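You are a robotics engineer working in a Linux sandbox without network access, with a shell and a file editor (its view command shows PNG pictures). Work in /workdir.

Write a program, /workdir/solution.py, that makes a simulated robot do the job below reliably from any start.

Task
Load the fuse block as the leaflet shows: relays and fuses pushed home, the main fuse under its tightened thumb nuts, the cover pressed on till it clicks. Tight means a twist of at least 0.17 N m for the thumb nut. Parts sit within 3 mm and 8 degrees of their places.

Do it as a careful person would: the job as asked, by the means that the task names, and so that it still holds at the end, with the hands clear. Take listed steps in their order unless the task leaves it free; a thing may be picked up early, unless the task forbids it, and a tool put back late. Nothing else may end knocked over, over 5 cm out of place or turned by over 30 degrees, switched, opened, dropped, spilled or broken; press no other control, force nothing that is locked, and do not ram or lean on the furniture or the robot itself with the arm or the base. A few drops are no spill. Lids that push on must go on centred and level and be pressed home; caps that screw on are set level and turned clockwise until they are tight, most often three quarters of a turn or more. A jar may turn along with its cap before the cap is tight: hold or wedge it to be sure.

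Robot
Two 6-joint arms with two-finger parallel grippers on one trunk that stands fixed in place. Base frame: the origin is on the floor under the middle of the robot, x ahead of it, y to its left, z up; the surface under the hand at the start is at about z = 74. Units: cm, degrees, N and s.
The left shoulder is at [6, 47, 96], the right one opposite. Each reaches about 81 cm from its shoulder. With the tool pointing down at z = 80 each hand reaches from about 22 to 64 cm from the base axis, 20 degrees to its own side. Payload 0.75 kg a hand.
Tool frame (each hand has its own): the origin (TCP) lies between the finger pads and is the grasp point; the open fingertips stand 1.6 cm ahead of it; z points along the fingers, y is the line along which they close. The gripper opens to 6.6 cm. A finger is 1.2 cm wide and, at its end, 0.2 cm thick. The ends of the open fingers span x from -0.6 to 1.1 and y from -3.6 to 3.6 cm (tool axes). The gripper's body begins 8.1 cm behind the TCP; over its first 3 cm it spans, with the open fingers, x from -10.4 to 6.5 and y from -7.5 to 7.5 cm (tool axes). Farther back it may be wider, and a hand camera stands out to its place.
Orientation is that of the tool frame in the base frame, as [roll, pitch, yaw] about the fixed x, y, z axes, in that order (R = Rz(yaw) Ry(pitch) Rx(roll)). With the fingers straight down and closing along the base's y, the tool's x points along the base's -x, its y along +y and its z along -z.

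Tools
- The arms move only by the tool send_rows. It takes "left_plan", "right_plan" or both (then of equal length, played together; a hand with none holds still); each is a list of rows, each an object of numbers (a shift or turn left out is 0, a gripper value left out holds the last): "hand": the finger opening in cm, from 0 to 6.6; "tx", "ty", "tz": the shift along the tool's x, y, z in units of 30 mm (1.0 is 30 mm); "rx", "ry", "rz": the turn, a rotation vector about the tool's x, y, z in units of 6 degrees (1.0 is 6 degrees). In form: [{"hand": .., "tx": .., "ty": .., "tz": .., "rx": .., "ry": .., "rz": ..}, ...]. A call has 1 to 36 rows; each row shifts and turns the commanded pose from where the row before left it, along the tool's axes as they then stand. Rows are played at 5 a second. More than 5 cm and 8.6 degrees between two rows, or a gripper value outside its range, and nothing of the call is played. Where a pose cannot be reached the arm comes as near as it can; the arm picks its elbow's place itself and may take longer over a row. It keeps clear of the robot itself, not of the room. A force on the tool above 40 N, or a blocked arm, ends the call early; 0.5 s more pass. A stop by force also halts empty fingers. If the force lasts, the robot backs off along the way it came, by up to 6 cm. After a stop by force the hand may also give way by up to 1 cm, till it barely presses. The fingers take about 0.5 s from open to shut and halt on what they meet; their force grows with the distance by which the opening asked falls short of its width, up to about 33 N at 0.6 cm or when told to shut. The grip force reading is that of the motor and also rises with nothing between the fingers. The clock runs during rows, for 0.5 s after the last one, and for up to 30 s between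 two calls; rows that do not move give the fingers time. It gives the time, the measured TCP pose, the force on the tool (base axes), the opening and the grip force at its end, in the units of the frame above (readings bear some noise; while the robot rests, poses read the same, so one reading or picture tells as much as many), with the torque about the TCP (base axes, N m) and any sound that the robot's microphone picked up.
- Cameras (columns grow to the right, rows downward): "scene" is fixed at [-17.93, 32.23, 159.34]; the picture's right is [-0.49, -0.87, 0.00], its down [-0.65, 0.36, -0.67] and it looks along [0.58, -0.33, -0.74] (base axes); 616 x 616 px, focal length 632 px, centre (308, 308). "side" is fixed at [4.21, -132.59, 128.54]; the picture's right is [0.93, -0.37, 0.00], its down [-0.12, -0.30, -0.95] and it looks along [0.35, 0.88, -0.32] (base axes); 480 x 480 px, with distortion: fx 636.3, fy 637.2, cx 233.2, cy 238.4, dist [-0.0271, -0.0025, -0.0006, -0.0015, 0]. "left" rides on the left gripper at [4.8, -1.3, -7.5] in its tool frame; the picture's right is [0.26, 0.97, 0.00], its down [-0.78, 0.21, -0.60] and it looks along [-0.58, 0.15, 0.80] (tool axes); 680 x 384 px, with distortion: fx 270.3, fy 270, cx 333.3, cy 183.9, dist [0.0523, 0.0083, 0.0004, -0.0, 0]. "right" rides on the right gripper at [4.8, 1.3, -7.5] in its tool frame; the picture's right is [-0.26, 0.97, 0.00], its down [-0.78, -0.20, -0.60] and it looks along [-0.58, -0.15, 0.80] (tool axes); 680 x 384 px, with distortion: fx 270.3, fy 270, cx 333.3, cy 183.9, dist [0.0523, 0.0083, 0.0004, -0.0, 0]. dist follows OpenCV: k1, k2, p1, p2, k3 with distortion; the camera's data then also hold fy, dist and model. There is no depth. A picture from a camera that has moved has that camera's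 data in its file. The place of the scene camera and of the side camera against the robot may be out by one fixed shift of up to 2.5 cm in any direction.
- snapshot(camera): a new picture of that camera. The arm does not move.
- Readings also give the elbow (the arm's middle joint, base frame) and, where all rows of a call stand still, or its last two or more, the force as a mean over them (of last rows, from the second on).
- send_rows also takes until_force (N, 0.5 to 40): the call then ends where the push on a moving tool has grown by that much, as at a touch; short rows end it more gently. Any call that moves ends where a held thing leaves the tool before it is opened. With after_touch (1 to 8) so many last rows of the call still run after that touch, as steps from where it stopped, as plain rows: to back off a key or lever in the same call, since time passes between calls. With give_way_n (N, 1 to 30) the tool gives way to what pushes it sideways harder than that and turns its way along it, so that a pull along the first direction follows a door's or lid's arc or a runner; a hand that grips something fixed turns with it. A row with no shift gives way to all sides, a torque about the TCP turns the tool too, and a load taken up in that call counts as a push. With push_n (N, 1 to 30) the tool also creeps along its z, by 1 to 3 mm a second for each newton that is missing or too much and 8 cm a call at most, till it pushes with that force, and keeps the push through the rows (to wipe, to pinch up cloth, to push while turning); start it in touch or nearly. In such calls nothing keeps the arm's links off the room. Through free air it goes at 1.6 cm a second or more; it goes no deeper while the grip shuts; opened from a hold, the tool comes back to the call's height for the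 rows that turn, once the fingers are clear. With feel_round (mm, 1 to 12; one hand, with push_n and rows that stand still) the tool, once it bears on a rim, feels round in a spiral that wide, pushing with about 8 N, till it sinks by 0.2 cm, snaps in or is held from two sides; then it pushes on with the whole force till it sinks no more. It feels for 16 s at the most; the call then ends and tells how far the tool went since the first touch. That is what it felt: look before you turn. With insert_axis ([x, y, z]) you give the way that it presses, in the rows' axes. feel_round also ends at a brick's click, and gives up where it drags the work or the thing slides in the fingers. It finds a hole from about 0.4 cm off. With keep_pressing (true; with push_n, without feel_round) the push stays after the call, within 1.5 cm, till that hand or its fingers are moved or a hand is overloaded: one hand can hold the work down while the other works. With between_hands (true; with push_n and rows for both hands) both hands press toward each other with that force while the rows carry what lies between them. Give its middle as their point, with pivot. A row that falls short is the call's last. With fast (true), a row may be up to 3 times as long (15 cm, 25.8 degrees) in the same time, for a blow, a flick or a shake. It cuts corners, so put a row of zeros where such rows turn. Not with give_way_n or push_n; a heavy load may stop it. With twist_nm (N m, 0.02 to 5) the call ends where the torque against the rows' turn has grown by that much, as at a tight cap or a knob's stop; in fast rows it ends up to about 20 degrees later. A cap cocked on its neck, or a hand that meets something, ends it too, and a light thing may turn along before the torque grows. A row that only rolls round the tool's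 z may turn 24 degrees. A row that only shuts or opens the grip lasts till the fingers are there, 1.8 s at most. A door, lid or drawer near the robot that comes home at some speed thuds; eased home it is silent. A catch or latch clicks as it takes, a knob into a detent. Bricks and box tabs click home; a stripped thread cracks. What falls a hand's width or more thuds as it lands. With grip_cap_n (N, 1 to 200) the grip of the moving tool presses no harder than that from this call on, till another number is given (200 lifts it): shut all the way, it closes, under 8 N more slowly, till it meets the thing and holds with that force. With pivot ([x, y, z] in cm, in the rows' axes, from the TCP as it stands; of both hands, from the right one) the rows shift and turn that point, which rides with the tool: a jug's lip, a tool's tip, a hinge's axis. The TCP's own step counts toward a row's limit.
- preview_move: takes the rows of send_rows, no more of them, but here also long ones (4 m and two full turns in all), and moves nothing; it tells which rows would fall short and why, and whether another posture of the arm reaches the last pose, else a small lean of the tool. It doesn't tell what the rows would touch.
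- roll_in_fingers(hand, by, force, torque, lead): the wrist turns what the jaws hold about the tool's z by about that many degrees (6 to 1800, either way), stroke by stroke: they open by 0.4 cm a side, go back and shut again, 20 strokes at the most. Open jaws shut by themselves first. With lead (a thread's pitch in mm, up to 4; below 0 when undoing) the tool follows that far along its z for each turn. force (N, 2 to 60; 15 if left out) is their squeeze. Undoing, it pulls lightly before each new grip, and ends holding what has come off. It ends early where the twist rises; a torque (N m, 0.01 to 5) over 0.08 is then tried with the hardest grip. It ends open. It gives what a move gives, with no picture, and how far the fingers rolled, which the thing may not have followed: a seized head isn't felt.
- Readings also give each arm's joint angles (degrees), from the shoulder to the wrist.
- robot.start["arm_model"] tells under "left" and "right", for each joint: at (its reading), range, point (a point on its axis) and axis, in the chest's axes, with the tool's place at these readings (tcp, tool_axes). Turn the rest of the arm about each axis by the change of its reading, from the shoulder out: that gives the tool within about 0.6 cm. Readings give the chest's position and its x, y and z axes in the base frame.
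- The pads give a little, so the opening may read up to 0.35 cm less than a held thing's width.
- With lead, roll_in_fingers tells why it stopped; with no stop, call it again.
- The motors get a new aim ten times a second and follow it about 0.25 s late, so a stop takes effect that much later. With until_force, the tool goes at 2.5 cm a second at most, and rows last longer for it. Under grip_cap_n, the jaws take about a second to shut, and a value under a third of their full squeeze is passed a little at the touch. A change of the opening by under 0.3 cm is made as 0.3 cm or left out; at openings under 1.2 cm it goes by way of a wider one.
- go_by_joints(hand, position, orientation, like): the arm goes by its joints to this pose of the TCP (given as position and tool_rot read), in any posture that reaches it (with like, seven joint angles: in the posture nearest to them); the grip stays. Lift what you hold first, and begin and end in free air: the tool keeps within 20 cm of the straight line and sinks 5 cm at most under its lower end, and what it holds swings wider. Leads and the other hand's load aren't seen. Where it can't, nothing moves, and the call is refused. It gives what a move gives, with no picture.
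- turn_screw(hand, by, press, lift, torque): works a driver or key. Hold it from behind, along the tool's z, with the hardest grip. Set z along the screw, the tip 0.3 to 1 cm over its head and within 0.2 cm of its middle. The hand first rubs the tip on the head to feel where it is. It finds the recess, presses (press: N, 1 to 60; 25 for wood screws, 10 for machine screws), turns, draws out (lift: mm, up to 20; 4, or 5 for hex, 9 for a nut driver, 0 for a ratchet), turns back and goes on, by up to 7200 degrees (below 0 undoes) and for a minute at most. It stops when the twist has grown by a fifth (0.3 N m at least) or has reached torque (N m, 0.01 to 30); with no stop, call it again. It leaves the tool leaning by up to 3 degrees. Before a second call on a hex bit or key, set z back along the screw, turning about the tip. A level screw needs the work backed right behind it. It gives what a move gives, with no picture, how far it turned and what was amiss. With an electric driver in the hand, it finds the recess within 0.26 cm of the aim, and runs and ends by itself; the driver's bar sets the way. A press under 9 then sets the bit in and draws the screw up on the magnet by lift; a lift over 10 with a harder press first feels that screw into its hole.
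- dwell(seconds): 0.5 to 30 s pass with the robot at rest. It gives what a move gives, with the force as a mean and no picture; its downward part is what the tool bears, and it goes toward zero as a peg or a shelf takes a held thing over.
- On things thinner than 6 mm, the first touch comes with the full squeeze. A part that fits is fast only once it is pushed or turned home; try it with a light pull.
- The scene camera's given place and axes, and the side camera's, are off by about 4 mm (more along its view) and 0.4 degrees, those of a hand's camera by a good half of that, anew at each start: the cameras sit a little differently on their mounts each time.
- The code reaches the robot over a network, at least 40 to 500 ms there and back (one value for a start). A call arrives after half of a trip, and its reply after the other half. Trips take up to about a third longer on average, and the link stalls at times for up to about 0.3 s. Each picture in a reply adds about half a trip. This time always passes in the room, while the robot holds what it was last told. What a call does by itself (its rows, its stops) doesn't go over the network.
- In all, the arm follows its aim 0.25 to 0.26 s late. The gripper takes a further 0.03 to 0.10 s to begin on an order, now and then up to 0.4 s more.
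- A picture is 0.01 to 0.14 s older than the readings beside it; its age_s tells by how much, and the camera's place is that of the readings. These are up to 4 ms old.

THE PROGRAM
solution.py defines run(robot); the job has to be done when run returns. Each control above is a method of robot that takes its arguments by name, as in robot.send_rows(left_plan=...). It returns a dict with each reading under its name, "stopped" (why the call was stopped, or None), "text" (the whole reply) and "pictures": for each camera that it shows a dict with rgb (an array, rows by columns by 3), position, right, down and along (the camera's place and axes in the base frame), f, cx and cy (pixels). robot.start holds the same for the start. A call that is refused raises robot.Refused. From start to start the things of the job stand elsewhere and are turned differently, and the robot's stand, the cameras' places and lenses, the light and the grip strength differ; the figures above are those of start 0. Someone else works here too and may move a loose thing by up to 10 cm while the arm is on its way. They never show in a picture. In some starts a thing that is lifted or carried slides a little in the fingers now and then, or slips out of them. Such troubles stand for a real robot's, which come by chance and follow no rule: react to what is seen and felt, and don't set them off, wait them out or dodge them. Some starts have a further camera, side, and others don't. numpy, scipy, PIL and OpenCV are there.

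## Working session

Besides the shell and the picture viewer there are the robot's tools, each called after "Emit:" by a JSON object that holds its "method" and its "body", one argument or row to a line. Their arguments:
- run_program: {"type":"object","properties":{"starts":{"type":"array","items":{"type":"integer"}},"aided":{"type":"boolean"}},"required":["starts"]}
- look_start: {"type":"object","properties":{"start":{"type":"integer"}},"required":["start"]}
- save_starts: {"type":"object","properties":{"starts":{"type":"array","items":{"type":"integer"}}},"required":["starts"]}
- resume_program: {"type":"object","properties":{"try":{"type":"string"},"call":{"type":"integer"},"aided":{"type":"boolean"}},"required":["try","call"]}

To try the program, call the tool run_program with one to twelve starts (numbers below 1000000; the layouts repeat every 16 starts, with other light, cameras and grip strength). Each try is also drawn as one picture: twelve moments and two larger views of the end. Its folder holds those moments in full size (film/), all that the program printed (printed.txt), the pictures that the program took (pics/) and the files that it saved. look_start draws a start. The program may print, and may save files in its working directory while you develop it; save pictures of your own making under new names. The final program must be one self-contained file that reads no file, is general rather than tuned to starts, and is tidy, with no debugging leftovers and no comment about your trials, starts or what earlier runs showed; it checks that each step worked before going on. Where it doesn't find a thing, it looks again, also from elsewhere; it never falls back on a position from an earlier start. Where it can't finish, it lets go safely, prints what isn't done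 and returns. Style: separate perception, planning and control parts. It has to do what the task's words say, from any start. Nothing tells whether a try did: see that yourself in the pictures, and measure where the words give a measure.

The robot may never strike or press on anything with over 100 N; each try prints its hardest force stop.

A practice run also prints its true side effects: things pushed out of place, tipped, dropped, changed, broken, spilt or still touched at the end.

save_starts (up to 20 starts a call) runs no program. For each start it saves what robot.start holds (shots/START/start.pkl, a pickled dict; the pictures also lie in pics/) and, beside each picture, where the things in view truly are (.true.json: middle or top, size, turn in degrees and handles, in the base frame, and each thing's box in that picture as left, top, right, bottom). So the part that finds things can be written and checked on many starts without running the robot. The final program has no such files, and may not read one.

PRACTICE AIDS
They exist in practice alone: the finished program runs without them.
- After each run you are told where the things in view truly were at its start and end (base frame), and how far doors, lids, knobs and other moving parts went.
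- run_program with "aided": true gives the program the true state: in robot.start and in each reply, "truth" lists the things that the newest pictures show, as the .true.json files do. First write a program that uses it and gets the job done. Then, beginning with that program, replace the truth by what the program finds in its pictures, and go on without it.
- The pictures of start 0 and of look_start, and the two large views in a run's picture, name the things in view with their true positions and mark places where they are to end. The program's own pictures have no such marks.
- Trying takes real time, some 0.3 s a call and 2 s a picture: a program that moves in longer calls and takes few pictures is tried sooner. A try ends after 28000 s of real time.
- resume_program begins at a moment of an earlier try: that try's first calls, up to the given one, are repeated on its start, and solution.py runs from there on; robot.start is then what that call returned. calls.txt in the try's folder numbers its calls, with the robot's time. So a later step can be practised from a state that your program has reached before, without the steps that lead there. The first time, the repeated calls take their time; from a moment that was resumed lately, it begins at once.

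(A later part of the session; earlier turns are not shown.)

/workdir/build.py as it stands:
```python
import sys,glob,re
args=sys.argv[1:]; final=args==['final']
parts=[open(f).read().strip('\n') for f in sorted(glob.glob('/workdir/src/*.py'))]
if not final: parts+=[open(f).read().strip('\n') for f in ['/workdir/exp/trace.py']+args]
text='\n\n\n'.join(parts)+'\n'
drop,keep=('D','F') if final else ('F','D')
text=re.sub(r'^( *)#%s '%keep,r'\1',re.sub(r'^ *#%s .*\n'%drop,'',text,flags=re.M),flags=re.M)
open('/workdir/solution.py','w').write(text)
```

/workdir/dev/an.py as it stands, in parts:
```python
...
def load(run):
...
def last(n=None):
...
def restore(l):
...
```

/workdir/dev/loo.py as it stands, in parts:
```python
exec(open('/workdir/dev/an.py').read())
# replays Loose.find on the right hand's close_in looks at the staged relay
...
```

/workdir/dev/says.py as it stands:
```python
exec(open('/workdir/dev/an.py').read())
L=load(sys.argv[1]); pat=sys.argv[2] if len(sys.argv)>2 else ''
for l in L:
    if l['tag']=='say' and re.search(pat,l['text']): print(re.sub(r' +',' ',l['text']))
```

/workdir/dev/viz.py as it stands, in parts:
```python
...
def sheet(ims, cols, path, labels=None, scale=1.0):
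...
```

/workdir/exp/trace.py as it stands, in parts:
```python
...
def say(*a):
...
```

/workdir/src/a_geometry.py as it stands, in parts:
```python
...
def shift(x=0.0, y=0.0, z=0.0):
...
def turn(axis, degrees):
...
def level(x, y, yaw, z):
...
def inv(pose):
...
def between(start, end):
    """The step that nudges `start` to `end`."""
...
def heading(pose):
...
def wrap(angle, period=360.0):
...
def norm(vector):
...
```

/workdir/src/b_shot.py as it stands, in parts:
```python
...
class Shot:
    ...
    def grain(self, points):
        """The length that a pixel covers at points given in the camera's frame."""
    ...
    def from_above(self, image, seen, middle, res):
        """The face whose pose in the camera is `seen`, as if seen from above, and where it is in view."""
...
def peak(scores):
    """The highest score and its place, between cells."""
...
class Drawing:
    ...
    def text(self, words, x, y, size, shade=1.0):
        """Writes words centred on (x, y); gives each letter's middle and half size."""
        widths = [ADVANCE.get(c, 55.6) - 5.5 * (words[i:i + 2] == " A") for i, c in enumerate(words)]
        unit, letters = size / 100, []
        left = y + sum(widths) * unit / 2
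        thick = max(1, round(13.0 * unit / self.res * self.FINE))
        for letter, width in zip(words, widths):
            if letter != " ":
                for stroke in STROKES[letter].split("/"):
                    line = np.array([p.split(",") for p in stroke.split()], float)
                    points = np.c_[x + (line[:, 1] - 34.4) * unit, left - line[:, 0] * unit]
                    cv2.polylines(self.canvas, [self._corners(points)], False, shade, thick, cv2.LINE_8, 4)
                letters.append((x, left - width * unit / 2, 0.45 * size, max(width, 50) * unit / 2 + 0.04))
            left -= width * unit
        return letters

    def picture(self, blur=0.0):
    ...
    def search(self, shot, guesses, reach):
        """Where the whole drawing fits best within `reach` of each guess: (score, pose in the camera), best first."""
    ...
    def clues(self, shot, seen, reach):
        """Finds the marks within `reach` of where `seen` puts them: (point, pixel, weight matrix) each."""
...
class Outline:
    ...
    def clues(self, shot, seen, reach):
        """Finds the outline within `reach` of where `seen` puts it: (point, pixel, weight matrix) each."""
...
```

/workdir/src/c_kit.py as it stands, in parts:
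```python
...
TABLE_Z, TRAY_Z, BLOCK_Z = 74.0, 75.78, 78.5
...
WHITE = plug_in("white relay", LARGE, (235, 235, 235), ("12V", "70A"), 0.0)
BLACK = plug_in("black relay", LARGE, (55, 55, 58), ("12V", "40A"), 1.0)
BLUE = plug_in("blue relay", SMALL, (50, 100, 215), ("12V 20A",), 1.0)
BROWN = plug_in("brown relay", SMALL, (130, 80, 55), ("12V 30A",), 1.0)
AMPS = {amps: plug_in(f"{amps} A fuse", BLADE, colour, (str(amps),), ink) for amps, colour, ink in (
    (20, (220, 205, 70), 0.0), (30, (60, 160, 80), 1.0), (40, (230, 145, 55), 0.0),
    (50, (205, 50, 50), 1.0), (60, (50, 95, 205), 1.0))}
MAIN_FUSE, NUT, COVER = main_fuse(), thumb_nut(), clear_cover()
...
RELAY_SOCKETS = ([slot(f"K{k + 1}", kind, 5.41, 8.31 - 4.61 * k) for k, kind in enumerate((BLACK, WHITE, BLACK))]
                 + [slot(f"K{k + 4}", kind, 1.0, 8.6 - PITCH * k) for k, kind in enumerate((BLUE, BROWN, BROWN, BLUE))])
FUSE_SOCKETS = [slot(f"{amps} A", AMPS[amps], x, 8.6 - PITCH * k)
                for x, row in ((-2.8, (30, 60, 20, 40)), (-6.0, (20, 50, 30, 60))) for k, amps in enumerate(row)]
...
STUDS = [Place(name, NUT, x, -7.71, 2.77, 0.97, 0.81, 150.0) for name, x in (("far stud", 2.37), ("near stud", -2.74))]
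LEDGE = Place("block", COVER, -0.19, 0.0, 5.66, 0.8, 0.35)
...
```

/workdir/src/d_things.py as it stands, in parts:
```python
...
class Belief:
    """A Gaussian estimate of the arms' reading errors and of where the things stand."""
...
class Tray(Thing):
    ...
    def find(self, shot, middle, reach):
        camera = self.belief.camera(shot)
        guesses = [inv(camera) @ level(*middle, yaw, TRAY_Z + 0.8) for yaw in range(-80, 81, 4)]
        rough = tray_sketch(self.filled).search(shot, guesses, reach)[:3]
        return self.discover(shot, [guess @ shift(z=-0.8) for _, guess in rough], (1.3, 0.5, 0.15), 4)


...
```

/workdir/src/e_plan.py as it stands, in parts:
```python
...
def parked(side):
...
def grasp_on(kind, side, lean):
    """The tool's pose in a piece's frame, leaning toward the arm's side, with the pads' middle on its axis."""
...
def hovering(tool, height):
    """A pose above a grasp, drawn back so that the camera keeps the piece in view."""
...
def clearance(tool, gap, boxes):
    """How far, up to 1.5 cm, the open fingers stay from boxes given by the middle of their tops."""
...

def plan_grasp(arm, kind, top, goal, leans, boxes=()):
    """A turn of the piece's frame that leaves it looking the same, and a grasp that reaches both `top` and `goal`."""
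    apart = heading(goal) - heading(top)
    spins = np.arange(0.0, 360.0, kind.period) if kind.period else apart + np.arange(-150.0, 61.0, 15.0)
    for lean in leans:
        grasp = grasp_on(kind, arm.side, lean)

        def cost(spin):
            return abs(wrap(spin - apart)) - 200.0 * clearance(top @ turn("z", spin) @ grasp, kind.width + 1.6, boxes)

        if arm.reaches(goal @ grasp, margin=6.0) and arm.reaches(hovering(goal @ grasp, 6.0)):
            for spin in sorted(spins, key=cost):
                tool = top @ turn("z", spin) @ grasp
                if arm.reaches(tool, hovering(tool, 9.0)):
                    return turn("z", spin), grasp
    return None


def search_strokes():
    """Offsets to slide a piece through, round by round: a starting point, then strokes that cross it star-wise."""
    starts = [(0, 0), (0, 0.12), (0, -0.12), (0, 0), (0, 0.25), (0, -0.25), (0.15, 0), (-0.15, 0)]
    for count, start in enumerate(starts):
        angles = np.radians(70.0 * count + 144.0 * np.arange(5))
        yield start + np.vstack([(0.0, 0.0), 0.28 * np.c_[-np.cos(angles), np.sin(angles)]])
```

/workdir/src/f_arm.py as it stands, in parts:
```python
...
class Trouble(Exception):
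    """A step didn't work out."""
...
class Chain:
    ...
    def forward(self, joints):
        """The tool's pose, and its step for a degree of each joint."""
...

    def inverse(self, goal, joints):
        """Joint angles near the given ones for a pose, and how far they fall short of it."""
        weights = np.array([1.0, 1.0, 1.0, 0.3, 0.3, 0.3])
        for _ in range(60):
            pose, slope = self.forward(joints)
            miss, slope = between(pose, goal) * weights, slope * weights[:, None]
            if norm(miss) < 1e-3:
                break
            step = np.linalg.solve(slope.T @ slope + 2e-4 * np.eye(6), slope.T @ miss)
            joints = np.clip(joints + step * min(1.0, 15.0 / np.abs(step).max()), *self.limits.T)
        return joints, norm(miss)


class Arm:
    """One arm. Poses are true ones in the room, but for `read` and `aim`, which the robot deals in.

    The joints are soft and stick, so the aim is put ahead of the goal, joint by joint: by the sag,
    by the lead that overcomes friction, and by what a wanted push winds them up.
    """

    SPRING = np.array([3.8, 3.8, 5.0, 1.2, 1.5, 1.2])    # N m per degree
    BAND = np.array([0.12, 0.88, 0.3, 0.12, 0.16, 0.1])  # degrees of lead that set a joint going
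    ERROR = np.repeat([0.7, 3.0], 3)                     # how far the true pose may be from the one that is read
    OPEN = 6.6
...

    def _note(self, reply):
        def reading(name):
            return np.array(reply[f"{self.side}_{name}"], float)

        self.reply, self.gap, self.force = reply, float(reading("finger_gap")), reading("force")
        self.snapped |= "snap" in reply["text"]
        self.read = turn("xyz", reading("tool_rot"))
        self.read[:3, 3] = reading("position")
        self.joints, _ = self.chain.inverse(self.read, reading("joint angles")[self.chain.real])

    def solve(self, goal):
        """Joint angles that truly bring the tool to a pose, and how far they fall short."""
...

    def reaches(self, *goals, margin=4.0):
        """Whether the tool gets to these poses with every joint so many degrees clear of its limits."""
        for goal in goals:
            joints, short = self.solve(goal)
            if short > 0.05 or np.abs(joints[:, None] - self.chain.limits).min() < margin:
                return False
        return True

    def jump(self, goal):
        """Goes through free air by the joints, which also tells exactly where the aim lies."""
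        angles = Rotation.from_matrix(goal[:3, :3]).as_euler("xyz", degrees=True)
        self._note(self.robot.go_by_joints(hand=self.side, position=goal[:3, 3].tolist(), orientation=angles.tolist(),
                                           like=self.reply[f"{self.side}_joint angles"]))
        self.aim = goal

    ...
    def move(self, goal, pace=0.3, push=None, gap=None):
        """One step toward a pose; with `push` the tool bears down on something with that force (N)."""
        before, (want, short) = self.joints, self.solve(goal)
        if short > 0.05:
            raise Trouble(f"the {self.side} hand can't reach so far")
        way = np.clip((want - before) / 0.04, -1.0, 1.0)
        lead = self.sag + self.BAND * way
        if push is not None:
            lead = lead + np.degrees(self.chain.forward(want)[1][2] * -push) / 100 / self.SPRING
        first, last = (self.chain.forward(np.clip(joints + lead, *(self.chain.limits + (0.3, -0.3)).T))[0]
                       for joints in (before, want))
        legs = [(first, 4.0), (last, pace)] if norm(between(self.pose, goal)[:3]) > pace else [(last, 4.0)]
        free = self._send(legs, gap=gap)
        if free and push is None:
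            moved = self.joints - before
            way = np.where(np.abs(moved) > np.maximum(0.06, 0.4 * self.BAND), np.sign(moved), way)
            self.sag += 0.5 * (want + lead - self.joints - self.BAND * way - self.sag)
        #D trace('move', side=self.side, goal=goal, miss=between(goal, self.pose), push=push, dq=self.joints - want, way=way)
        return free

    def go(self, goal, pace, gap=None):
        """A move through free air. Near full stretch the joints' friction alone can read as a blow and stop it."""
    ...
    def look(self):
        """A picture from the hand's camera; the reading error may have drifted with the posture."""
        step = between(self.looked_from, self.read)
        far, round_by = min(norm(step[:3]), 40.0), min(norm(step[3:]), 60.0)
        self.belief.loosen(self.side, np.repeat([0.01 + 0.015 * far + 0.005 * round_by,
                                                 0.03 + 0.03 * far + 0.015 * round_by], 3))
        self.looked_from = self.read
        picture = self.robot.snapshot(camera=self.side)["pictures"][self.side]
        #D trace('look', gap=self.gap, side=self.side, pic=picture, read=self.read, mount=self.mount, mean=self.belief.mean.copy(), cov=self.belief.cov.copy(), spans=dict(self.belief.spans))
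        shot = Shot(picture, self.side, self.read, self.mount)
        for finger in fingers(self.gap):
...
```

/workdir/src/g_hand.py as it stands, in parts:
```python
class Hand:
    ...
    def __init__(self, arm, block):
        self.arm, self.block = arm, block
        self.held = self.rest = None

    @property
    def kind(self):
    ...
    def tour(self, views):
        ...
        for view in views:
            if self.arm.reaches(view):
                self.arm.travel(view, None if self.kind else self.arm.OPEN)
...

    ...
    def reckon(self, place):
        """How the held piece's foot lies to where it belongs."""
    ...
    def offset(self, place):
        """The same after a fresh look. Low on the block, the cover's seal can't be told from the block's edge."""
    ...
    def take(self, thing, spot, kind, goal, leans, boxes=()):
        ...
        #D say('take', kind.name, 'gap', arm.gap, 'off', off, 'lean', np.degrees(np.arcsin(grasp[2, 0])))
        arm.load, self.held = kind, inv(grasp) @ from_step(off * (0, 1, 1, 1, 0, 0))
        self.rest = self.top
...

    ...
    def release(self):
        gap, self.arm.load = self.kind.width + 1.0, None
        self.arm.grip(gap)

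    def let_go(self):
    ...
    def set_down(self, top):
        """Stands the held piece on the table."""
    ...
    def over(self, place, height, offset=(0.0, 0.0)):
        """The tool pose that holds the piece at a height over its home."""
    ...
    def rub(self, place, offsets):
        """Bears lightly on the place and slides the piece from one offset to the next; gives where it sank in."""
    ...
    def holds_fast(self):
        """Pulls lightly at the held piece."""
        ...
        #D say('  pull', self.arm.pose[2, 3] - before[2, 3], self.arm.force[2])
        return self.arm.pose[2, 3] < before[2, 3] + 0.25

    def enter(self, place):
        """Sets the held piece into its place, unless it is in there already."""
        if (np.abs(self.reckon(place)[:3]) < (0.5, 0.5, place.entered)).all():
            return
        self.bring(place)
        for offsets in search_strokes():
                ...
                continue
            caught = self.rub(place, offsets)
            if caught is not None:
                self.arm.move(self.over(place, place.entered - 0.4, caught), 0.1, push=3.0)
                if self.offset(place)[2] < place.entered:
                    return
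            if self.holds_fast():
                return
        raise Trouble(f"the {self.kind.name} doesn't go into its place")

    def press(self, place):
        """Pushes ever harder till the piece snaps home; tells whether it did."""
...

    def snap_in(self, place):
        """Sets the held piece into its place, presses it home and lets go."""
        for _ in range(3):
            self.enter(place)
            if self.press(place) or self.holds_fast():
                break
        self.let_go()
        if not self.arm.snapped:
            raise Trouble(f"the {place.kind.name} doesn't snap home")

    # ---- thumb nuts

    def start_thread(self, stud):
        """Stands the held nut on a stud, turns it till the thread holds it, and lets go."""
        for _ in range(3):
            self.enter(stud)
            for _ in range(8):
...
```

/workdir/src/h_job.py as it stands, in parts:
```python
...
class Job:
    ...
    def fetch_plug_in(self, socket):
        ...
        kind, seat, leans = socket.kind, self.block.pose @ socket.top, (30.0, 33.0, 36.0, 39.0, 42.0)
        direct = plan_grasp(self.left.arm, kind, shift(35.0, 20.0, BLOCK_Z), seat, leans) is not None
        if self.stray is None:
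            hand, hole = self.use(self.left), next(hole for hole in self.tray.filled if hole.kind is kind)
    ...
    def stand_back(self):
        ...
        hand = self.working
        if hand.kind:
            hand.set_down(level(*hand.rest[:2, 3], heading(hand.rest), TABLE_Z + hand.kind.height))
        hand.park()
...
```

```bash
cd /workdir && python3 dev/says.py 032_start37 | grep -B7 -A4 'STOP\|unseen' | cut -c1-120 | head -90; python3 dev/says.py 032_start41 | grep -B4 -A3 'SLID\|unseen' | cut -c1-120 | head -80
```

```text
 enter [-0.04 0.00 0.56 0.23 -0.07 0.10] F 5.30 
 press [-0.03 0.00 -0.08 -0.09 -0.13 0.22] F 14.10 heard: snap
 snapped True
 inspect 20 A [ 0.01 -0.01 -0.01 0.00 0.00 0.67]
CHECKPOINT 11 424 604.30
PLUG 40 A
take 40 A fuse gap 0.77 off [-0.10 0.05 0.06 0.49 -0.24 -0.09] lean 30.00
 unseen in hand
 bring [ 0.13 0.18 2.75 0.16 0.60 -0.06] F 1.40 
 unseen in hand
 line_up [-0.04 0.07 1.93 0.04 0.34 -0.10] F 2.90 
 unseen in hand
 line_up [-0.05 0.07 1.50 0.25 0.16 -0.17] F 3.90 
 rub [ 0.00 0.00] [ 0.05 -0.08 1.41 -0.55 -0.04 0.01] 10.90
 rub [-0.28 0.00] [ 0.03 -0.01 1.34 -0.73 -0.54 -0.19] -1.10
 rub [ 0.23 0.16] [ 0.04 0.02 1.08 -0.34 -0.19 -0.19] 3.80
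 unseen in hand
 enter [ 0.01 -0.04 0.86 -0.06 -0.23 -0.59] F 9.30 
 press [ 0.06 -0.03 0.27 -0.23 -0.16 -0.35] F 16.50 heard: snap
 press [ 0.07 -0.02 0.26 -0.15 0.01 -0.37] F 24.10 
 press [ 0.08 -0.03 0.25 -0.25 -0.08 -0.36] F 32.00 
 STOP stopped in row 4 (left hand): the force on the tool passed its limit at 40 N (th
 press [ 0.06 -0.03 0.25 -0.25 0.06 -0.46] F 1.50 stop 
 STOP stopped in row 5 (left hand): the force on the tool passed its limit at 40 N (th
 press [ 0.06 -0.04 0.24 -0.65 -0.36 -0.54] F 1.10 stop 
 snapped True
 inspect 40 A [ 0.01 -0.01 -0.03 -0.00 0.00 -0.21]
CHECKPOINT 10 468 661.00
--
 line_up [ 0.06 -0.03 2.23 -0.00 -0.07 0.04] F 3.70 
 line_up [ 0.05 -0.07 1.69 -0.09 -0.01 -0.08] F 4.40 
 rub [ 0.00 0.00] [ 0.06 0.03 0.92 -0.19 -0.01 -0.08] 11.70
 enter [ 0.06 -0.00 0.88 -0.32 0.06 -0.23] F 13.60 
 press [ 0.07 -0.04 0.27 -0.47 0.03 0.10] F 19.80 heard: snap
 press [ 0.05 -0.06 0.26 -0.40 0.20 0.08] F 28.60 
 press [ 0.05 -0.06 0.26 -0.43 0.36 -0.03] F 33.30 
 STOP stopped in row 3 (left hand): the force on the tool passed its limit at 40 N (th
 press [ 0.03 -0.06 0.27 -0.54 0.44 -0.19] F 3.70 stop 
 STOP stopped in row 5 (left hand): the force on the tool passed its limit at 40 N (th
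 press [ 0.03 -0.06 0.26 -0.65 0.36 -0.34] F 3.00 stop 
 STOP stopped in row 4 (left hand): the force on the tool passed its limit at 40 N (th
 press [ 0.04 -0.07 0.24 -0.78 0.26 -0.11] F 2.50 stop 
 snapped True
 inspect 20 A [ 0.02 -0.01 -0.06 0.00 0.00 0.44]
CHECKPOINT 9 514 719.20
--
 press [-0.00 -0.00 0.04 -0.15 0.59 0.34] F 16.10 heard: snap
 snapped True
 inspect 60 A [ 0.02 0.01 0.10 0.00 0.00 0.18]
CHECKPOINT 6 623 868.50
found cover [ 52.46 -46.32 -11.94] from [ 44.00 -27.00]
found main fuse [ 33.29 -10.91 -62.77] from [ 36.00 -13.00]
take main fuse gap 1.78 off [-0.04 -0.02 0.11 -0.23 -0.02 -0.13] lean 0.00
 unseen in hand
 bring [ 0.07 0.05 2.76 -0.08 0.24 -0.34] F 3.20 
 line_up [ 0.14 0.10 1.81 -0.00 0.14 -0.26] F 4.20 
 line_up [ 0.03 0.04 1.42 0.08 0.05 -0.02] F 0.50 
 rub [ 0.00 0.00] [-0.03 0.01 0.04 0.08 -0.05 -0.12] 4.30
CHECKPOINT 21 23 47.20
PLUG K1
found tray [ 39.51 27.01 7.62] from [ 44.00 27.00]
take black relay gap 2.69 off [-0.03 -0.13 0.23 -0.18 0.19 -0.56] lean 30.00
 SLID [ 0.04 0.05 -0.43 -0.00 -0.05 0.00]
 bring [-0.08 0.13 2.52 -0.09 0.28 -0.03] F 3.10 
 line_up [ 0.07 0.12 1.75 0.09 0.21 0.07] F 3.10 
 line_up [-0.05 0.05 1.16 0.18 0.22 0.18] F 4.10 
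--
 inspect K5 [ 0.00 -0.02 -0.03 -0.00 0.00 -0.04]
CHECKPOINT 16 259 411.40
PLUG K6
take brown relay gap 1.44 off [ 0.01 0.13 -0.12 -0.19 0.21 0.07] lean 30.00
 SLID [ 0.01 0.00 -0.28 0.01 0.00 0.46]
 bring [-0.34 0.05 2.25 0.52 0.52 -0.03] F 2.20 
 line_up [-0.12 -0.03 1.99 0.03 0.15 -0.36] F 3.90 
 line_up [-0.04 0.05 1.42 -0.01 -0.03 -0.11] F 2.40 
--
 inspect K6 [ 0.05 -0.07 0.00 -0.00 0.00 -0.18]
CHECKPOINT 15 299 466.80
PLUG K7
take blue relay gap 1.46 off [-0.18 0.15 -0.26 0.51 0.47 -0.04] lean 33.00
 SLID [ 0.02 -0.06 -0.33 0.03 0.00 0.14]
 bring [-0.15 -0.01 2.18 0.39 0.67 -0.31] F 1.50 
 line_up [-0.07 -0.04 1.65 0.11 0.24 -0.21] F -5.80 
 line_up [ 0.03 -0.05 1.37 -0.11 0.16 0.08] F -4.70 
--
 inspect 20 A [ 0.00 -0.10 -0.01 0.00 0.00 0.37]
CHECKPOINT 11 444 672.10
PLUG 40 A
take 40 A fuse gap 0.79 off [-0.17 0.09 0.16 0.28 -0.17 0.09] lean 30.00
 unseen in hand
 unseen in hand
 bring [-0.07 -0.15 3.07 -0.08 -0.03 -0.26] F 4.20 
 unseen in hand
 line_up [-0.19 -0.01 2.00 0.02 0.12 -0.14] F 3.60 
 unseen in hand
 line_up [-0.05 -0.07 1.59 -0.03 0.22 0.38] F 3.00 
 rub [ 0.00 0.00] [ 0.01 -0.03 1.12 -0.08 -0.01 -0.37] 5.70
 rub [-0.28 0.00] [ 0.02 -0.02 1.15 -0.19 -0.51 -0.26] -4.60
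 rub [ 0.23 0.16] [ 0.01 -0.02 1.11 -0.39 -0.16 -0.35] 6.80
 rub [-0.09 -0.27] [ 0.01 -0.10 1.07 0.11 -0.10 -0.43] 7.20
 unseen in hand
 enter [-0.01 -0.07 0.69 -0.07 -0.01 -0.38] F 9.50 
 unseen in hand
 press [-0.01 -0.06 0.17 -0.08 0.05 -0.26] F 16.40 heard: snap
 snapped True
 inspect 40 A [ 0.01 -0.06 0.02 -0.00 0.00 -0.41]
```

```bash
cd /workdir && python3 - <<'E'
exec(open('/workdir/dev/an.py').read())
for r in ['031_start17','031_start20']+last(32):
    L=load(r); out=[];later=[]
    for i,l in enumerate(L):
        if l['tag']=='say' and l['text'].startswith('take'): off=np.array(re.findall(r'-?\d+\.\d+',l['text']),float)[1:7]
        if l['tag']=='piece' and 'measure' in l['where']:
            if l['where'][-3]=='take': out.append(f"{l['step'][2]+off[2]:+.1f}"[::1].replace('0.','.'))
            elif norm(l['step'][:3])>0.12 or norm(l['step'][3:])>1.5: later.append((l['name'][:5],l['where'][-4][:5],np.round(l['step'],1).tolist()))
    print(r[-2:],' '.join(out)); print('     ',later[:5])
E
python3 - <<'E'
exec(open('/workdir/dev/an.py').read())
ims=[];lab=[]
for r in ('032_start37','032_start41','032_start34'):
    L=load(r); i0=[i for i,l in enumerate(L) if l['tag']=='say' and 'PLUG 40' in l['text']][0]
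    ks=[i for i,l in enumerate(L) if i>i0 and l['tag']=='look' and l['where'][-2] in('take','offset')][:4]
    for k in ks: ims.append(L[k]['pic']['rgb'][60:220,250:430]); lab.append(f'{r[-2:]} {k}')
sheet(ims,4,'/tmp/a.png',lab,2.0)
E
```

```text
17 +.2 +.2 -.1 +.0 -.0 -.0 +.0 -.1 -.0 +.1 +.0 -.1 +.0 +.1 +.1 +.1 -.0 +.1 +.0 +.0
      [('thumb', 'line_', [0.0, -0.1, -0.1, -0.1, 0.0, 0.0]), ('thumb', 'line_', [0.0, 0.0, -0.1, -0.0, 0.0, -0.0]), ('thumb', 'line_', [-0.0, 0.2, -0.1, 0.0, 0.1, -0.0])]
20 -.1 +.3 -.0 +.0 +.3 +.0 -.0 +.2 +.1 +.1 +.0 +.0 -.0 +.2 +.0 +.1 -.1 +.1 -.1 +.1
      [('thumb', 'enter', [0.0, -0.2, -0.0, -0.2, 0.0, 0.0])]
32 +.2 +.2 +.1 -.0 -.1 +.1 +.2 +.2 +.3 +.3 +.3 +.2 +.2 +.1 -.1 +.3 +.1 +.0 -.0 -.0
      []
33 -.0 +.1
      [('white', 'press', [-0.0, -0.0, 0.2, -0.0, 0.0, -0.1])]
34 +.0 +.0 -.1 -.1 +.2 +.1 +.0 -.0 +.1 -.0 +.0 +.0 +.0 +.1 +.1 +.1 -.1 +.1 +.1 +.0
      [('thumb', 'enter', [-0.0, -0.2, -0.0, -0.2, -0.0, 0.0])]
35 +.1 +.0 +.1 +.1 +.2 +.1 +.0 -.1 +.2 +.0 +.1 -.1 +.0 +.0 +.2 +.1 -.0 +.1 -.0 +.0
      [('thumb', 'enter', [0.0, 0.2, -0.1, -0.0, 0.1, 0.0])]
37 +.2 +.3 +.1 -.0 +.2 +.0 +.1 +.2 +.0 +.0 +.1 +.0 +.3 +.0 +.1 +.4 +.0 +.1 +.1
      []
38 +.1 +.1 +.3 -.2 +.2 +.1 +.1 -.1 +.2 +.1 +.1 +.2 +.3 +.2 +.2 +.2 +.0 +.1 +.1 -.0
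      []
39 -.1 +.2 +.2 +.0 +.3 -.0 -.2 +.3 -.1 -.0 -.1 +.1 -.0 +.2 +.0 +.0 -.1 +.0 -.0 +.2
      []
40 +.0 +.0 +.1 +.1 +.0 +.1 +.1 +.1 +.0 +.3 +.1 +.3 -.3 +.0 +.1 -.0 -.1 +.0 +.1 +.0
      []
41 -.2 +.2 +.1 -.2 +.0 -.2 -.4 -.6 +.0 +.1 +.1 +.1 +.1 -.1 +.0 -.1 -.0 -.2 -.1
      [('blue ', 'bring', [-0.0, 0.0, -0.1, -0.0, 0.0, -0.2]), ('thumb', 'enter', [0.0, -0.2, -0.0, -0.1, 0.0, 0.0])]
42 +.0 -.1 +.1 +.1 +.2 +.1 +.0 +.2 +.3 +.1 +.0 +.1 +.1 +.2 +.3 +.4 +.0 +.3 +.1 +.0
      [('thumb', 'enter', [-0.0, -0.2, 0.0, -0.4, -0.0, 0.0])]
43 -.1 +.1
      []
46 +.0 +.1 +.1 +.2 +.1 +.1 +.2 -.1 +.1 +.1 +.1 +.1 +.0 +.1 -.4 +.1 -.0 -.0 +.0
      []
```

View /tmp/a.png

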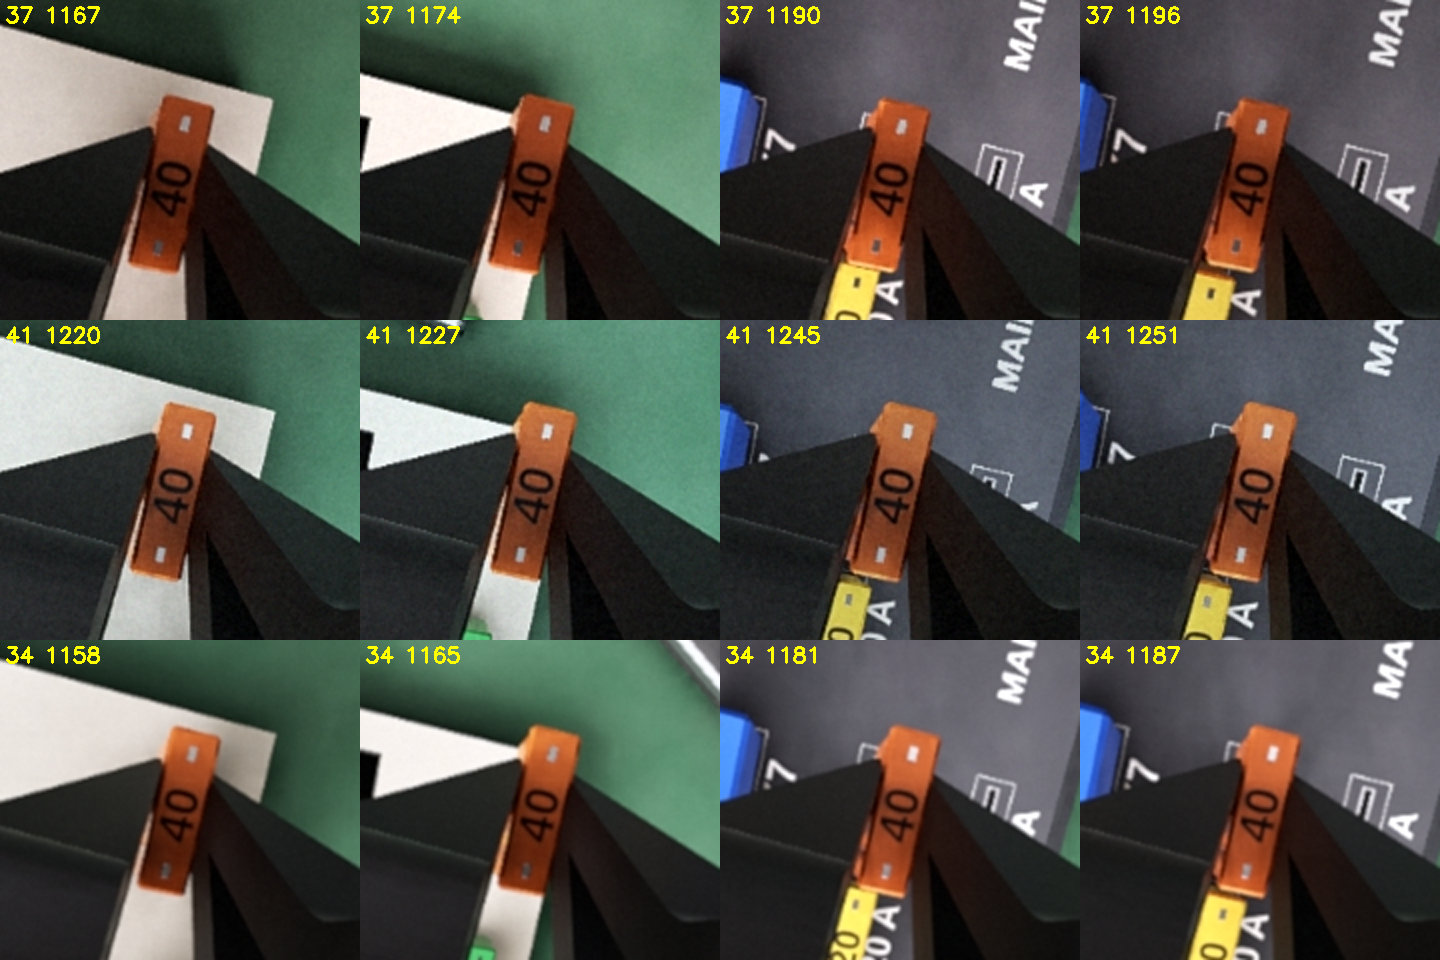

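```bash
cd /workdir && python3 - <<'E'
exec(open('/workdir/dev/an.py').read())
L=load('032_start33')
print([(re.search(r'clock: (\S+)',l['text'])[1]) for l in L if l['tag']=='send' and 'press' in l['where']])
# why the rough pass fails
for r,k in (('032_start37',1190),('032_start41',1245),('032_start34',1181)):
    L=load(r); b,shot=restore(L[k]); kind=AMPS[40]
    start=inv(shot.mount)@inv(grasp_on(kind,'left',30))
    face=kind.passes[0][0]; x,y,hx,hy=face.marks[0]; res=face.res; pad=21
    size=np.round(np.array([hx,hy])/res).astype(int); (r0,c0),(r1,c1)=face.middle-size,face.middle+size+1
    w,_=shot.from_above(shot.grey,start,size+pad,res); pat=face.picture(0.9*shot.grain(start[:3,3]))[r0:r1,c0:c1]
    S=cv2.matchTemplate(w,pat,cv2.TM_CCOEFF_NORMED); print(r,hx,hy,peak(S),S[14:29,12:31].max(), [len(kind.passes[1][0].clues(shot,start,re_)) for re_ in (0.12,0.25)])
E
sed -n '78,94p' runs/032_start33/calls.txt | tr '\n' ';'; for s in 32 38 40 46; do python3 dev/says.py 032_start$s 'found|LOST' | tr '\n' ';'; echo; done
```

```text
['86.0', '88.3', '90.3', '146.0', '148.2', '150.2', '152.2', '154.5', '156.5', '158.6', '160.3']
032_start37 0.4006 0.637328 (0.6981781721115112, array([ 19.69,  19.20])) 0.6981782 [0, 2]
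032_start41 0.4006 0.637328 (0.6853861808776855, array([ 21.06,  18.07])) 0.6853862 [0, 2]
032_start34 0.4006 0.637328 (0.7371786236763, array([ 20.87,  20.15])) 0.7371786 [2, 2]
78 131.4 s snapshot;79 133.4 s send_rows;80 133.7 s snapshot;81 136.2 s send_rows;82 138.6 s send_rows;83 141.3 s send_rows;84 143.5 s send_rows;85 143.8 s snapshot;86 146.0 s send_rows;87 146.2 s snapshot;88 148.2 s send_rows;89 148.5 s snapshot;90 150.2 s send_rows;91 150.5 s snapshot;92 152.2 s send_rows;93 152.5 s snapshot;94 154.5 s send_rows;found tray [41.02 29.11 -1.03] from [ 44.00 27.00];LOST tray;found tray [ 41.04 29.17 0.16] from [ 44.00 27.00];found cover [ 48.41 -46.35 -29.21] from [ 44.00 -27.00];found main fuse [ 52.86 -22.00 70.62] from [ 44.00 -27.00];LOST main fuse;found main fuse [ 54.73 -26.83 69.90] from [ 44.00 -27.00];found thumb nut [ 43.10 -26.79 1.23] from [ 44.00 -27.00];found thumb nut [ 32.57 -21.27 0.52] from [ 44.00 -27.00];
found tray [ 42.03 27.88 -24.78] from [ 44.00 27.00];LOST tray;found tray [ 42.26 27.89 -21.20] from [ 44.00 27.00];found cover [ 42.74 -44.21 -11.68] from [ 44.00 -27.00];found main fuse [ 30.82 -12.49 -76.36] from [ 36.00 -13.00];found thumb nut [ 33.07 -24.93 0.53] from [ 44.00 -27.00];found thumb nut [ 52.60 -27.72 0.16] from [ 52.00 -33.00];
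found tray [ 35.37 27.70 8.48] from [ 44.00 27.00];LOST tray;found tray [ 35.61 27.38 8.56] from [ 44.00 27.00];found cover [ 42.56 -44.34 13.33] from [ 44.00 -27.00];found main fuse [ 44.17 -23.75 -75.30] from [ 44.00 -27.00];found thumb nut [ 55.69 -22.40 1.34] from [ 44.00 -27.00];found thumb nut [ 29.31 -22.15 -0.32] from [ 44.00 -27.00];
found tray [ 38.43 28.06 3.15] from [ 44.00 27.00];LOST tray;found tray [ 38.60 27.94 4.57] from [ 44.00 27.00];found cover [ 51.82 -27.54 -81.04] from [ 44.00 -27.00];found main fuse [ 53.32 -26.62 98.85] from [ 44.00 -27.00];LOST main fuse;found main fuse [ 44.74 -25.22 97.41] from [ 44.00 -27.00];found thumb nut [ 32.72 -26.37 -0.01] from [ 44.00 -27.00];found thumb nut [ 27.39 -21.34 0.42] from [ 44.00 -27.00];LOST cover;
```

```bash
cd /workdir && cat > /tmp/t.py <<'E'
exec(open('/workdir/dev/an.py').read())
K={k.name:k for k in [WHITE,BLACK,BLUE,BROWN,*AMPS.values()]}
res_={}
for r in last(32):
    L=load(r); kind=None
    for i,l in enumerate(L):
        if l['tag']=='say' and l['text'].startswith('take'):
            kind=next((k for n,k in K.items() if n in l['text']),None); lean=float(l['text'].split()[-1]); first=True
        if kind and l['tag']=='look' and l['where'][-2]=='offset' and first:
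            first=False; b,shot=restore(l)
            start=inv(shot.mount)@inv(grasp_on(kind,l['side'],lean))
            face=kind.passes[1][0]; res=face.res; pad=25; row=[]
            for f in (0.45,0.42,0.39):
                sc=[]
                for x,y,hx,hy in face.marks:
                    cell,size=np.round(np.array([(x,y),(hx*f/0.45,hy)])/res).astype(int); (r0,c0),(r1,c1)=face.middle-cell-size,face.middle-cell+size+1
                    w,_=shot.from_above(shot.grey,start@shift(*cell*res),size+pad,res); pat=face.picture(0.9*shot.grain(start[:3,3]))[r0:r1,c0:c1]
                    sc.append(cv2.matchTemplate(w,pat,cv2.TM_CCOEFF_NORMED).max())
                row.append(min(sc))
            res_.setdefault(kind.name,[]).append(row)
for k,v in res_.items(): print(k,np.min(v,0),np.median(v,0))
for r in ('032_start32','032_start38','032_start40','032_start46'):
    L=load(r); i=[i for i,l in enumerate(L) if l['tag']=='say' and 'LOST tray' in l['text']][0]
    pl=[l['text'] for l in L[:i] if l['tag']=='say' and 'PLUG' in l['text']]
    k=[j for j in range(i) if L[j]['tag']=='look'][-1]
    print(r,len(pl),pl[-1],k,[(l['where'][-3],l['good'],l['n'],l['cost']) for l in L[k:i] if l['tag']=='follow'], L[k-2]['pose'][:3,3] if 'pose' in L[k-2] else '')
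E
python3 /tmp/t.py
```

```text
black relay [ 0.92  0.92  0.91] [ 0.94  0.93  0.93]
white relay [ 0.88  0.87  0.87] [ 0.90  0.90  0.89]
blue relay [ 0.87  0.87  0.86] [ 0.93  0.93  0.92]
brown relay [ 0.87  0.87  0.86] [ 0.93  0.93  0.92]
30 A fuse [ 0.92  0.91  0.90] [ 0.95  0.95  0.94]
60 A fuse [ 0.92  0.92  0.91] [ 0.95  0.95  0.95]
20 A fuse [ 0.66  0.83  0.87] [ 0.79  0.91  0.92]
40 A fuse [ 0.65  0.83  0.85] [ 0.73  0.87  0.89]
50 A fuse [ 0.93  0.92  0.92] [ 0.95  0.95  0.94]
032_start32 12 PLUG 40 A 1267 [('discover', 3, 3, 0.1), ('discover', 3, 3, 0.8), ('discover', 3, 3, 1.4), ('follow', 3, 3, 0.1)] [ 35.95  17.77  87.70]
032_start38 11 PLUG 40 A 1184 [('discover', 3, 3, 0.2), ('discover', 3, 3, 0.3), ('discover', 3, 3, 2.0), ('follow', 3, 3, 0.2)] [ 34.02  19.58  87.80]
032_start40 11 PLUG 40 A 1156 [('discover', 3, 3, 0.1), ('discover', 3, 3, 0.9), ('discover', 3, 3, 1.2), ('follow', 3, 3, 0.1)] [ 32.24  15.86  87.76]
032_start46 11 PLUG 40 A 1158 [('discover', 3, 3, 0.1), ('discover', 3, 3, 1.0), ('discover', 3, 3, 1.3), ('follow', 3, 3, 0.1)] [ 34.59  16.60  87.89]
```

```bash
cd /workdir && cp solution.py /tmp/keep.py && cat > exp/peek.py <<'E'
def run(robot):
    print([k for k in robot.start if not k.startswith(('left_','right_'))], robot.start.get('heard'), robot.start['text'][-200:])
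E
python3 build.py exp/peek.py
```

```text
(no output)
```

Emit:
{"method": "resume_program", "body": {
  "try": "032_start33",
  "call": 89
}}

```text
start 33: the program ran to its end; ended at 149 s after 0 calls; force stops 0; side effects: wj big2 is still touched; picture: runs/033_start33/film.png
truly, at the start (base frame, cm): main fuse middle [51.8, -22.1, 74.7], turned -61.0 degrees; large relay middle [53.3, 36.2, 76.5], turned 83.0 degrees; large relay middle [54.0, 41.7, 76.5], turned 83.0 degrees; large relay middle [52.6, 30.8, 76.5], turned 83.0 degrees; small relay middle [51.9, 25.3, 76.5], turned 83.0 degrees; small relay middle [45.5, 20.6, 76.5], turned 83.0 degrees; small relay middle [46.2, 26.0, 76.5], turned 83.0 degrees; small relay middle [51.3, 19.8, 76.5], turned 83.0 degrees; maxi fuse middle [42.1, 32.1, 76.2], turned 83.0 degrees; maxi fuse middle [47.6, 36.9, 76.2], turned 83.0 degrees; maxi fuse middle [43.5, 43.0, 76.2], turned 83.0 degrees; maxi fuse middle [40.7, 21.2, 76.2], turned 83.0 degrees; maxi fuse middle [42.8, 37.5, 76.2], turned 83.0 degrees; maxi fuse middle [48.3, 42.4, 76.2], turned 83.0 degrees; maxi fuse middle [41.4, 26.6, 76.2], turned 83.0 degrees; maxi fuse middle [46.9, 31.5, 76.2], turned 83.0 degrees
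truly, at the end (base frame, cm): main fuse middle [51.8, -22.1, 74.7], turned -61.0 degrees; large relay middle [53.3, 4.5, 79.2], turned 90.0 degrees; large relay middle [53.3, -0.1, 79.3], turned 90.0 degrees; large relay middle [52.6, 30.8, 76.5], turned 83.0 degrees; small relay middle [52.0, 25.3, 76.5], turned 83.0 degrees; small relay middle [45.5, 20.6, 76.5], turned 83.0 degrees; small relay middle [46.2, 26.0, 76.5], turned 83.0 degrees; small relay middle [51.3, 19.8, 76.5], turned 83.0 degrees; maxi fuse middle [42.1, 32.1, 76.2], turned 83.0 degrees; maxi fuse middle [47.6, 36.9, 76.2], turned 83.0 degrees; maxi fuse middle [43.5, 43.0, 76.2], turned 83.0 degrees; maxi fuse middle [40.7, 21.2, 76.2], turned 83.0 degrees; maxi fuse middle [42.8, 37.5, 76.2], turned 83.0 degrees; maxi fuse middle [48.3, 42.4, 76.2], turned 83.0 degrees; maxi fuse middle [41.4, 26.6, 76.2], turned 83.0 degrees; maxi fuse middle [46.9, 31.5, 76.2], turned 83.0 degrees
['stopped', 'text', 'clock', 'chest position', 'chest axes', 'heard', 'taken', 'pictures', 'arm_model'] snap taken
```

```bash
cd /workdir && cat > dev/ed.py <<'E'
def sub(p,*pairs):
    p='/workdir/src/'+p; s=open(p).read()
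    for a,b in zip(pairs[::2],pairs[1::2]):
        assert s.count(a)==1,(p,a,s.count(a))
        s=s.replace(a,b)
    open(p,'w').write(s)
def cut(p,a,b,new):
    p='/workdir/src/'+p; s=open(p).read(); assert s.count(a)==1,(a,s.count(a))
    i=s.index(a); j=s.index(b,i) if b else len(s); open(p,'w').write(s[:i]+new+s[j:])
E
python3 - <<'E'
exec(open('/workdir/dev/ed.py').read())
sub('b_shot.py','0.45 * size, max(width','0.41 * size, max(width')
sub('d_things.py','(1.3, 0.5, 0.15), 4)','(1.3, 0.5, 0.15), 3 if reach < 5 else 5)')
cut('f_arm.py','    def inverse(self, goal, joints):','\n\nclass Arm','''    def inverse(self, goal, joints):
        """Joint angles for a pose in the posture of the given ones, and how far they fall short of it."""
        weights = np.array([1.0, 1.0, 1.0, 0.3, 0.3, 0.3])
        pose, slope = self.forward(joints)
        joints = np.r_[joints[:5], joints[5] + heading(inv(pose) @ goal) * (slope[3:, 5] @ pose[:3, 2])]
        for _ in range(60):
            pose, slope = self.forward(joints)
            miss, slope = between(pose, goal) * weights, slope * weights[:, None]
            if norm(miss) < 1e-3:
                break
            step = np.linalg.solve(slope.T @ slope + 2e-4 * np.eye(6), slope.T @ miss)
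            joints = joints + step * min(1.0, 15.0 / np.abs(step).max())
            joints[:5] = np.clip(joints[:5], *self.limits[:5].T)
        return np.r_[joints[:5], wrap(joints[5])], norm(miss)

    def place(self, joints):
        """The tool's pose with the joints kept just within their limits."""
        return self.forward(np.clip(joints, *(self.limits + (0.3, -0.3)).T))[0]
''')
cut('f_arm.py','    def reaches(self','    def jump(','''    def margin(self, *goals):
        """How many degrees every joint stays clear of its limits at these poses; below 0 if one is out of reach."""
        low, high = self.chain.limits.T
        return min(min((joints - low).min(), (high - joints).min()) if short < 0.05 else -short
                   for joints, short in map(self.solve, goals))

''')
cut('f_arm.py','        first, last = (self.chain','        free = self._send','''        parts = int(abs(want[5] - before[5]) // 120) + 1  # so that the wrist rolls the way its limits allow
        path = [self.chain.place(before + (want - before) * k / parts + lead) for k in range(parts + 1)]
        far = norm(between(self.pose, goal)[:3]) > pace
        legs = [(path[0], 4.0)] * far + [(pose, pace if far else 4.0) for pose in path[1:]]
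''')
sub('f_arm.py',
'''        self.snapped |= "snap" in reply["text"]
''','''        self._listen(reply)
''',
'''    def _note(self, reply):
''','''    def _listen(self, reply):
        self.snapped |= "snap" in str(reply.get("heard"))
        return reply

    def _note(self, reply):
''',
'picture = self.robot.snapshot(camera=self.side)["pictures"]','picture = self._listen(self.robot.snapshot(camera=self.side))["pictures"]')
cut('e_plan.py','def plan_grasp(','\n\ndef search_strokes','''def plan_grasp(arm, kind, top, goal, leans, boxes=()):
    """A turn of the piece's frame that leaves it looking the same, and a grasp that reaches both `top` and `goal`.

    Best is the first lean that leaves the joints room for a push, and a turn that keeps the fingers
    clear of the boxes and rolls the wrist little.
    """
    grasps = [grasp_on(kind, arm.side, lean) for lean in leans]
    for grasp in sorted(grasps, key=lambda each: -min(6.0, arm.margin(goal @ each))):
        roll = arm.solve(goal @ grasp)[0][5]

        def cost(spin):
            tool = top @ spin @ grasp
            return abs(arm.solve(tool)[0][5] - roll) - 200.0 * clearance(tool, kind.width + 1.6, boxes)

        if arm.margin(goal @ grasp, hovering(goal @ grasp, 6.0)) > 0.5:
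            for spin in sorted((turn("z", angle) for angle in range(0, 360, kind.period or 15)), key=cost):
                if arm.margin(top @ spin @ grasp, hovering(top @ spin @ grasp, 9.0)) > 4.0:
                    return spin, grasp
    return None
''')
sub('g_hand.py','if self.arm.reaches(view):','if self.arm.margin(view) > 4.0:',
'''        self.held = self.rest = None
''','''        self.held = self.rest = None
        self.caught = False  # whether the piece is in its place far enough to hold the hand
''',
'''        gap, self.arm.load = self.kind.width + 1.0, None
''','''        gap, self.arm.load, self.caught = self.kind.width + 1.0, None, False
''',
'''        arm.load, self.held = kind, inv''','''        arm.load, self.caught, self.held = kind, False, inv''',
'''        return self.arm.pose[2, 3] < before[2, 3] + 0.25
''','''        self.caught = self.arm.pose[2, 3] < before[2, 3] + 0.25
        return self.caught
''',
'''        if (np.abs(self.reckon(place)[:3]) < (0.5, 0.5, place.entered)).all():
            return
''','''        if self.caught:
            return
''',
'''            caught = self.rub(place, offsets)
            if caught is not None:
                self.arm.move(self.over(place, place.entered - 0.4, caught), 0.1, push=3.0)
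                if self.offset(place)[2] < place.entered:
                    return
            if self.holds_fast():
''','''            sunk = self.rub(place, offsets)
            if sunk is not None:
                self.arm.move(self.over(place, place.entered - 0.4, sunk), 0.1, push=3.0)
                self.caught = self.offset(place)[2] < place.entered
            if self.caught or self.holds_fast():
''')
cut('g_hand.py','    def press(self, place):','    # ---- thumb nuts','''    def snap_in(self, place):
        """Sets the held piece into its place, pushes ever harder till it snaps home, and lets go."""
        self.enter(place)
        arm, off = self.arm, self.reckon(place)
        for force in (8.0, 14.0, 19.0, 24.0, 28.0, 32.0, 35.0):
            if arm.snapped and off[2] < 0.45:
                break
            arm.move(self.over(place, min(0.0, off[2] - 0.4), off[:2] / 2), 0.2, push=force)
            off = self.offset(place)
        arm.move(arm.pose, push=0.0)
        #D say('  snapped', arm.snapped)
        if not (arm.snapped or self.holds_fast() and off[2] < 0.15):
            raise Trouble(f"the {place.kind.name} doesn't snap home")
        self.let_go()

''')
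sub('h_job.py',
'''        direct = plan_grasp(self.left.arm, kind, shift(35.0, 20.0, BLOCK_Z), seat, leans) is not None
''','''        left, right = (max(arm.margin(seat @ grasp_on(kind, arm.side, lean)) for lean in leans)
                       for arm in (self.left.arm, self.right.arm))
        direct = left > min(5.0, right - 3.0)
        #D say('margins', left, right)
''',
'''        if hand.kind:
            hand.set_down(level''','''        if hand.kind and hand.caught:
            hand.let_go()
        elif hand.kind:
            hand.set_down(level''')
E
grep -n "reaches\|press(" src/*.py | grep -v "reaches = \|reaches,\|reaches)\|self.reaches" ; cat > /tmp/t.py <<'E'
exec(open('/workdir/dev/an.py').read())
st=pickle.load(open(sorted(glob.glob('/workdir/shots/*/start.pkl'))[0],'rb'))
class R: start=st
b=Belief(); B=level(47.9,-3.8,0,BLOCK_Z)
arms=[Arm(R,s,b) for s in ('left','right')]
for a in arms: a.joints=a.solve(parked(a.side))[0]
for s in RELAY_SOCKETS+FUSE_SOCKETS[3::4]:
    print(s.name,np.array([[a.margin(B@s.top@grasp_on(s.kind,a.side,l)) for l in (30,36,42)] for a in arms]).ravel())
a=arms[1]; t=time.time()
for yaw in range(-90,90,15):
    top=level(50,-35,yaw,TABLE_Z+6.4); p=plan_grasp(a,COVER,top,B@LEDGE.top,(20,30,10,40))
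    print('cover',yaw,heading(p[0]),a.solve(top@p[0]@p[1])[0],a.solve(B@LEDGE.top@p[1])[0][5])
print(time.time()-t)
for xy in ((32,-20),(55,-22),(42,-19),(30,-30)):
    top=level(*xy,0,TABLE_Z+2.1); t=time.time(); p=plan_grasp(a,NUT,top,B@STUDS[0].top,(0,),[B,level(48,-45,10,80.4)])
    print('nut',xy,heading(p[0]),a.solve(top@p[0]@p[1])[0],time.time()-t)
E
python3 /tmp/t.py
```

```text
src/d_things.py:73:        for reach in reaches:
src/e_plan.py:66:    """A turn of the piece's frame that leaves it looking the same, and a grasp that reaches both `top` and `goal`.
src/g_hand.py:115:        """Picks up the piece at `spot` on a thing, with a grasp that also reaches the goal."""
src/h_job.py:48:        """Gets a socket's part into a hand that reaches the socket; into the right one by way of the table."""
K1 [ 12.70  14.19  14.84  -9.65 -10.22  -3.82]
K2 [ 2.39  6.39  8.32  3.13  6.85  8.68]
K3 [ -9.70 -10.26  -4.70  13.03  14.47  15.08]
K4 [ 21.53  22.31  22.45   3.83   7.86   9.94]
K5 [ 17.00  18.32  18.87  12.31  14.31  15.35]
K6 [ 11.10  13.32  14.49  17.89  19.09  19.56]
K7 [  1.37   6.36   8.76  22.24  22.95  23.02]
40 A [ 12.32  14.66  15.95  27.86  28.33  28.19]
60 A [ 17.78  19.52  20.42  31.85  32.18  31.91]
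cover -90 180.0 [ 13.14  46.14  69.81   4.49  83.63  11.82] 123.8505478831625
cover -75 180.0 [ 15.20  46.58  68.94   0.06  84.52   0.14] 123.8505478831625
cover -60 0.0 [  12.45   24.12  111.89   13.91   25.46  150.79] 123.8505478831625
cover -45 0.0 [   9.92   25.25  109.79   22.95   30.35  126.46] 123.8505478831625
cover -30 0.0 [   7.93   27.04  106.45   26.75   36.92  107.68] 123.8505478831625
cover -15 0.0 [   6.61   29.35  102.12   27.19   44.21   92.60] 123.8505478831625
cover 0 0.0 [  6.01  32.02  97.07  25.75  51.67  79.69] 123.8505478831625
cover 15 0.0 [  6.07  34.88  91.61  23.28  58.94  67.94] 123.8505478831625
cover 30 0.0 [  6.72  37.77  86.06  20.20  65.76  56.76] 123.8505478831625
cover 45 0.0 [  7.85  40.52  80.74  16.70  71.90  45.74] 123.8505478831625
cover 60 0.0 [  9.37  42.96  76.01  12.88  77.10  34.65] 123.8505478831625
cover 75 0.0 [ 11.16  44.89  72.25   8.79  81.09  23.35] 123.8505478831625
0.23187780380249023
nut (32, -20) 150.0 [ 46.09  26.81 114.66  -0.02  38.57 -13.94] 0.04272866249084473
nut (55, -22) 135.0 [ 27.04  53.73  60.52  -0.02  65.79 -18.00] 0.05057811737060547
nut (42, -19) 150.0 [ 37.89  37.38  93.42  -0.03  49.24 -22.14] 0.046071529388427734
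nut (30, -30) 150.0 [ 35.34  17.65 133.04  -0.05  29.35 -24.67] 0.04295921325683594
```

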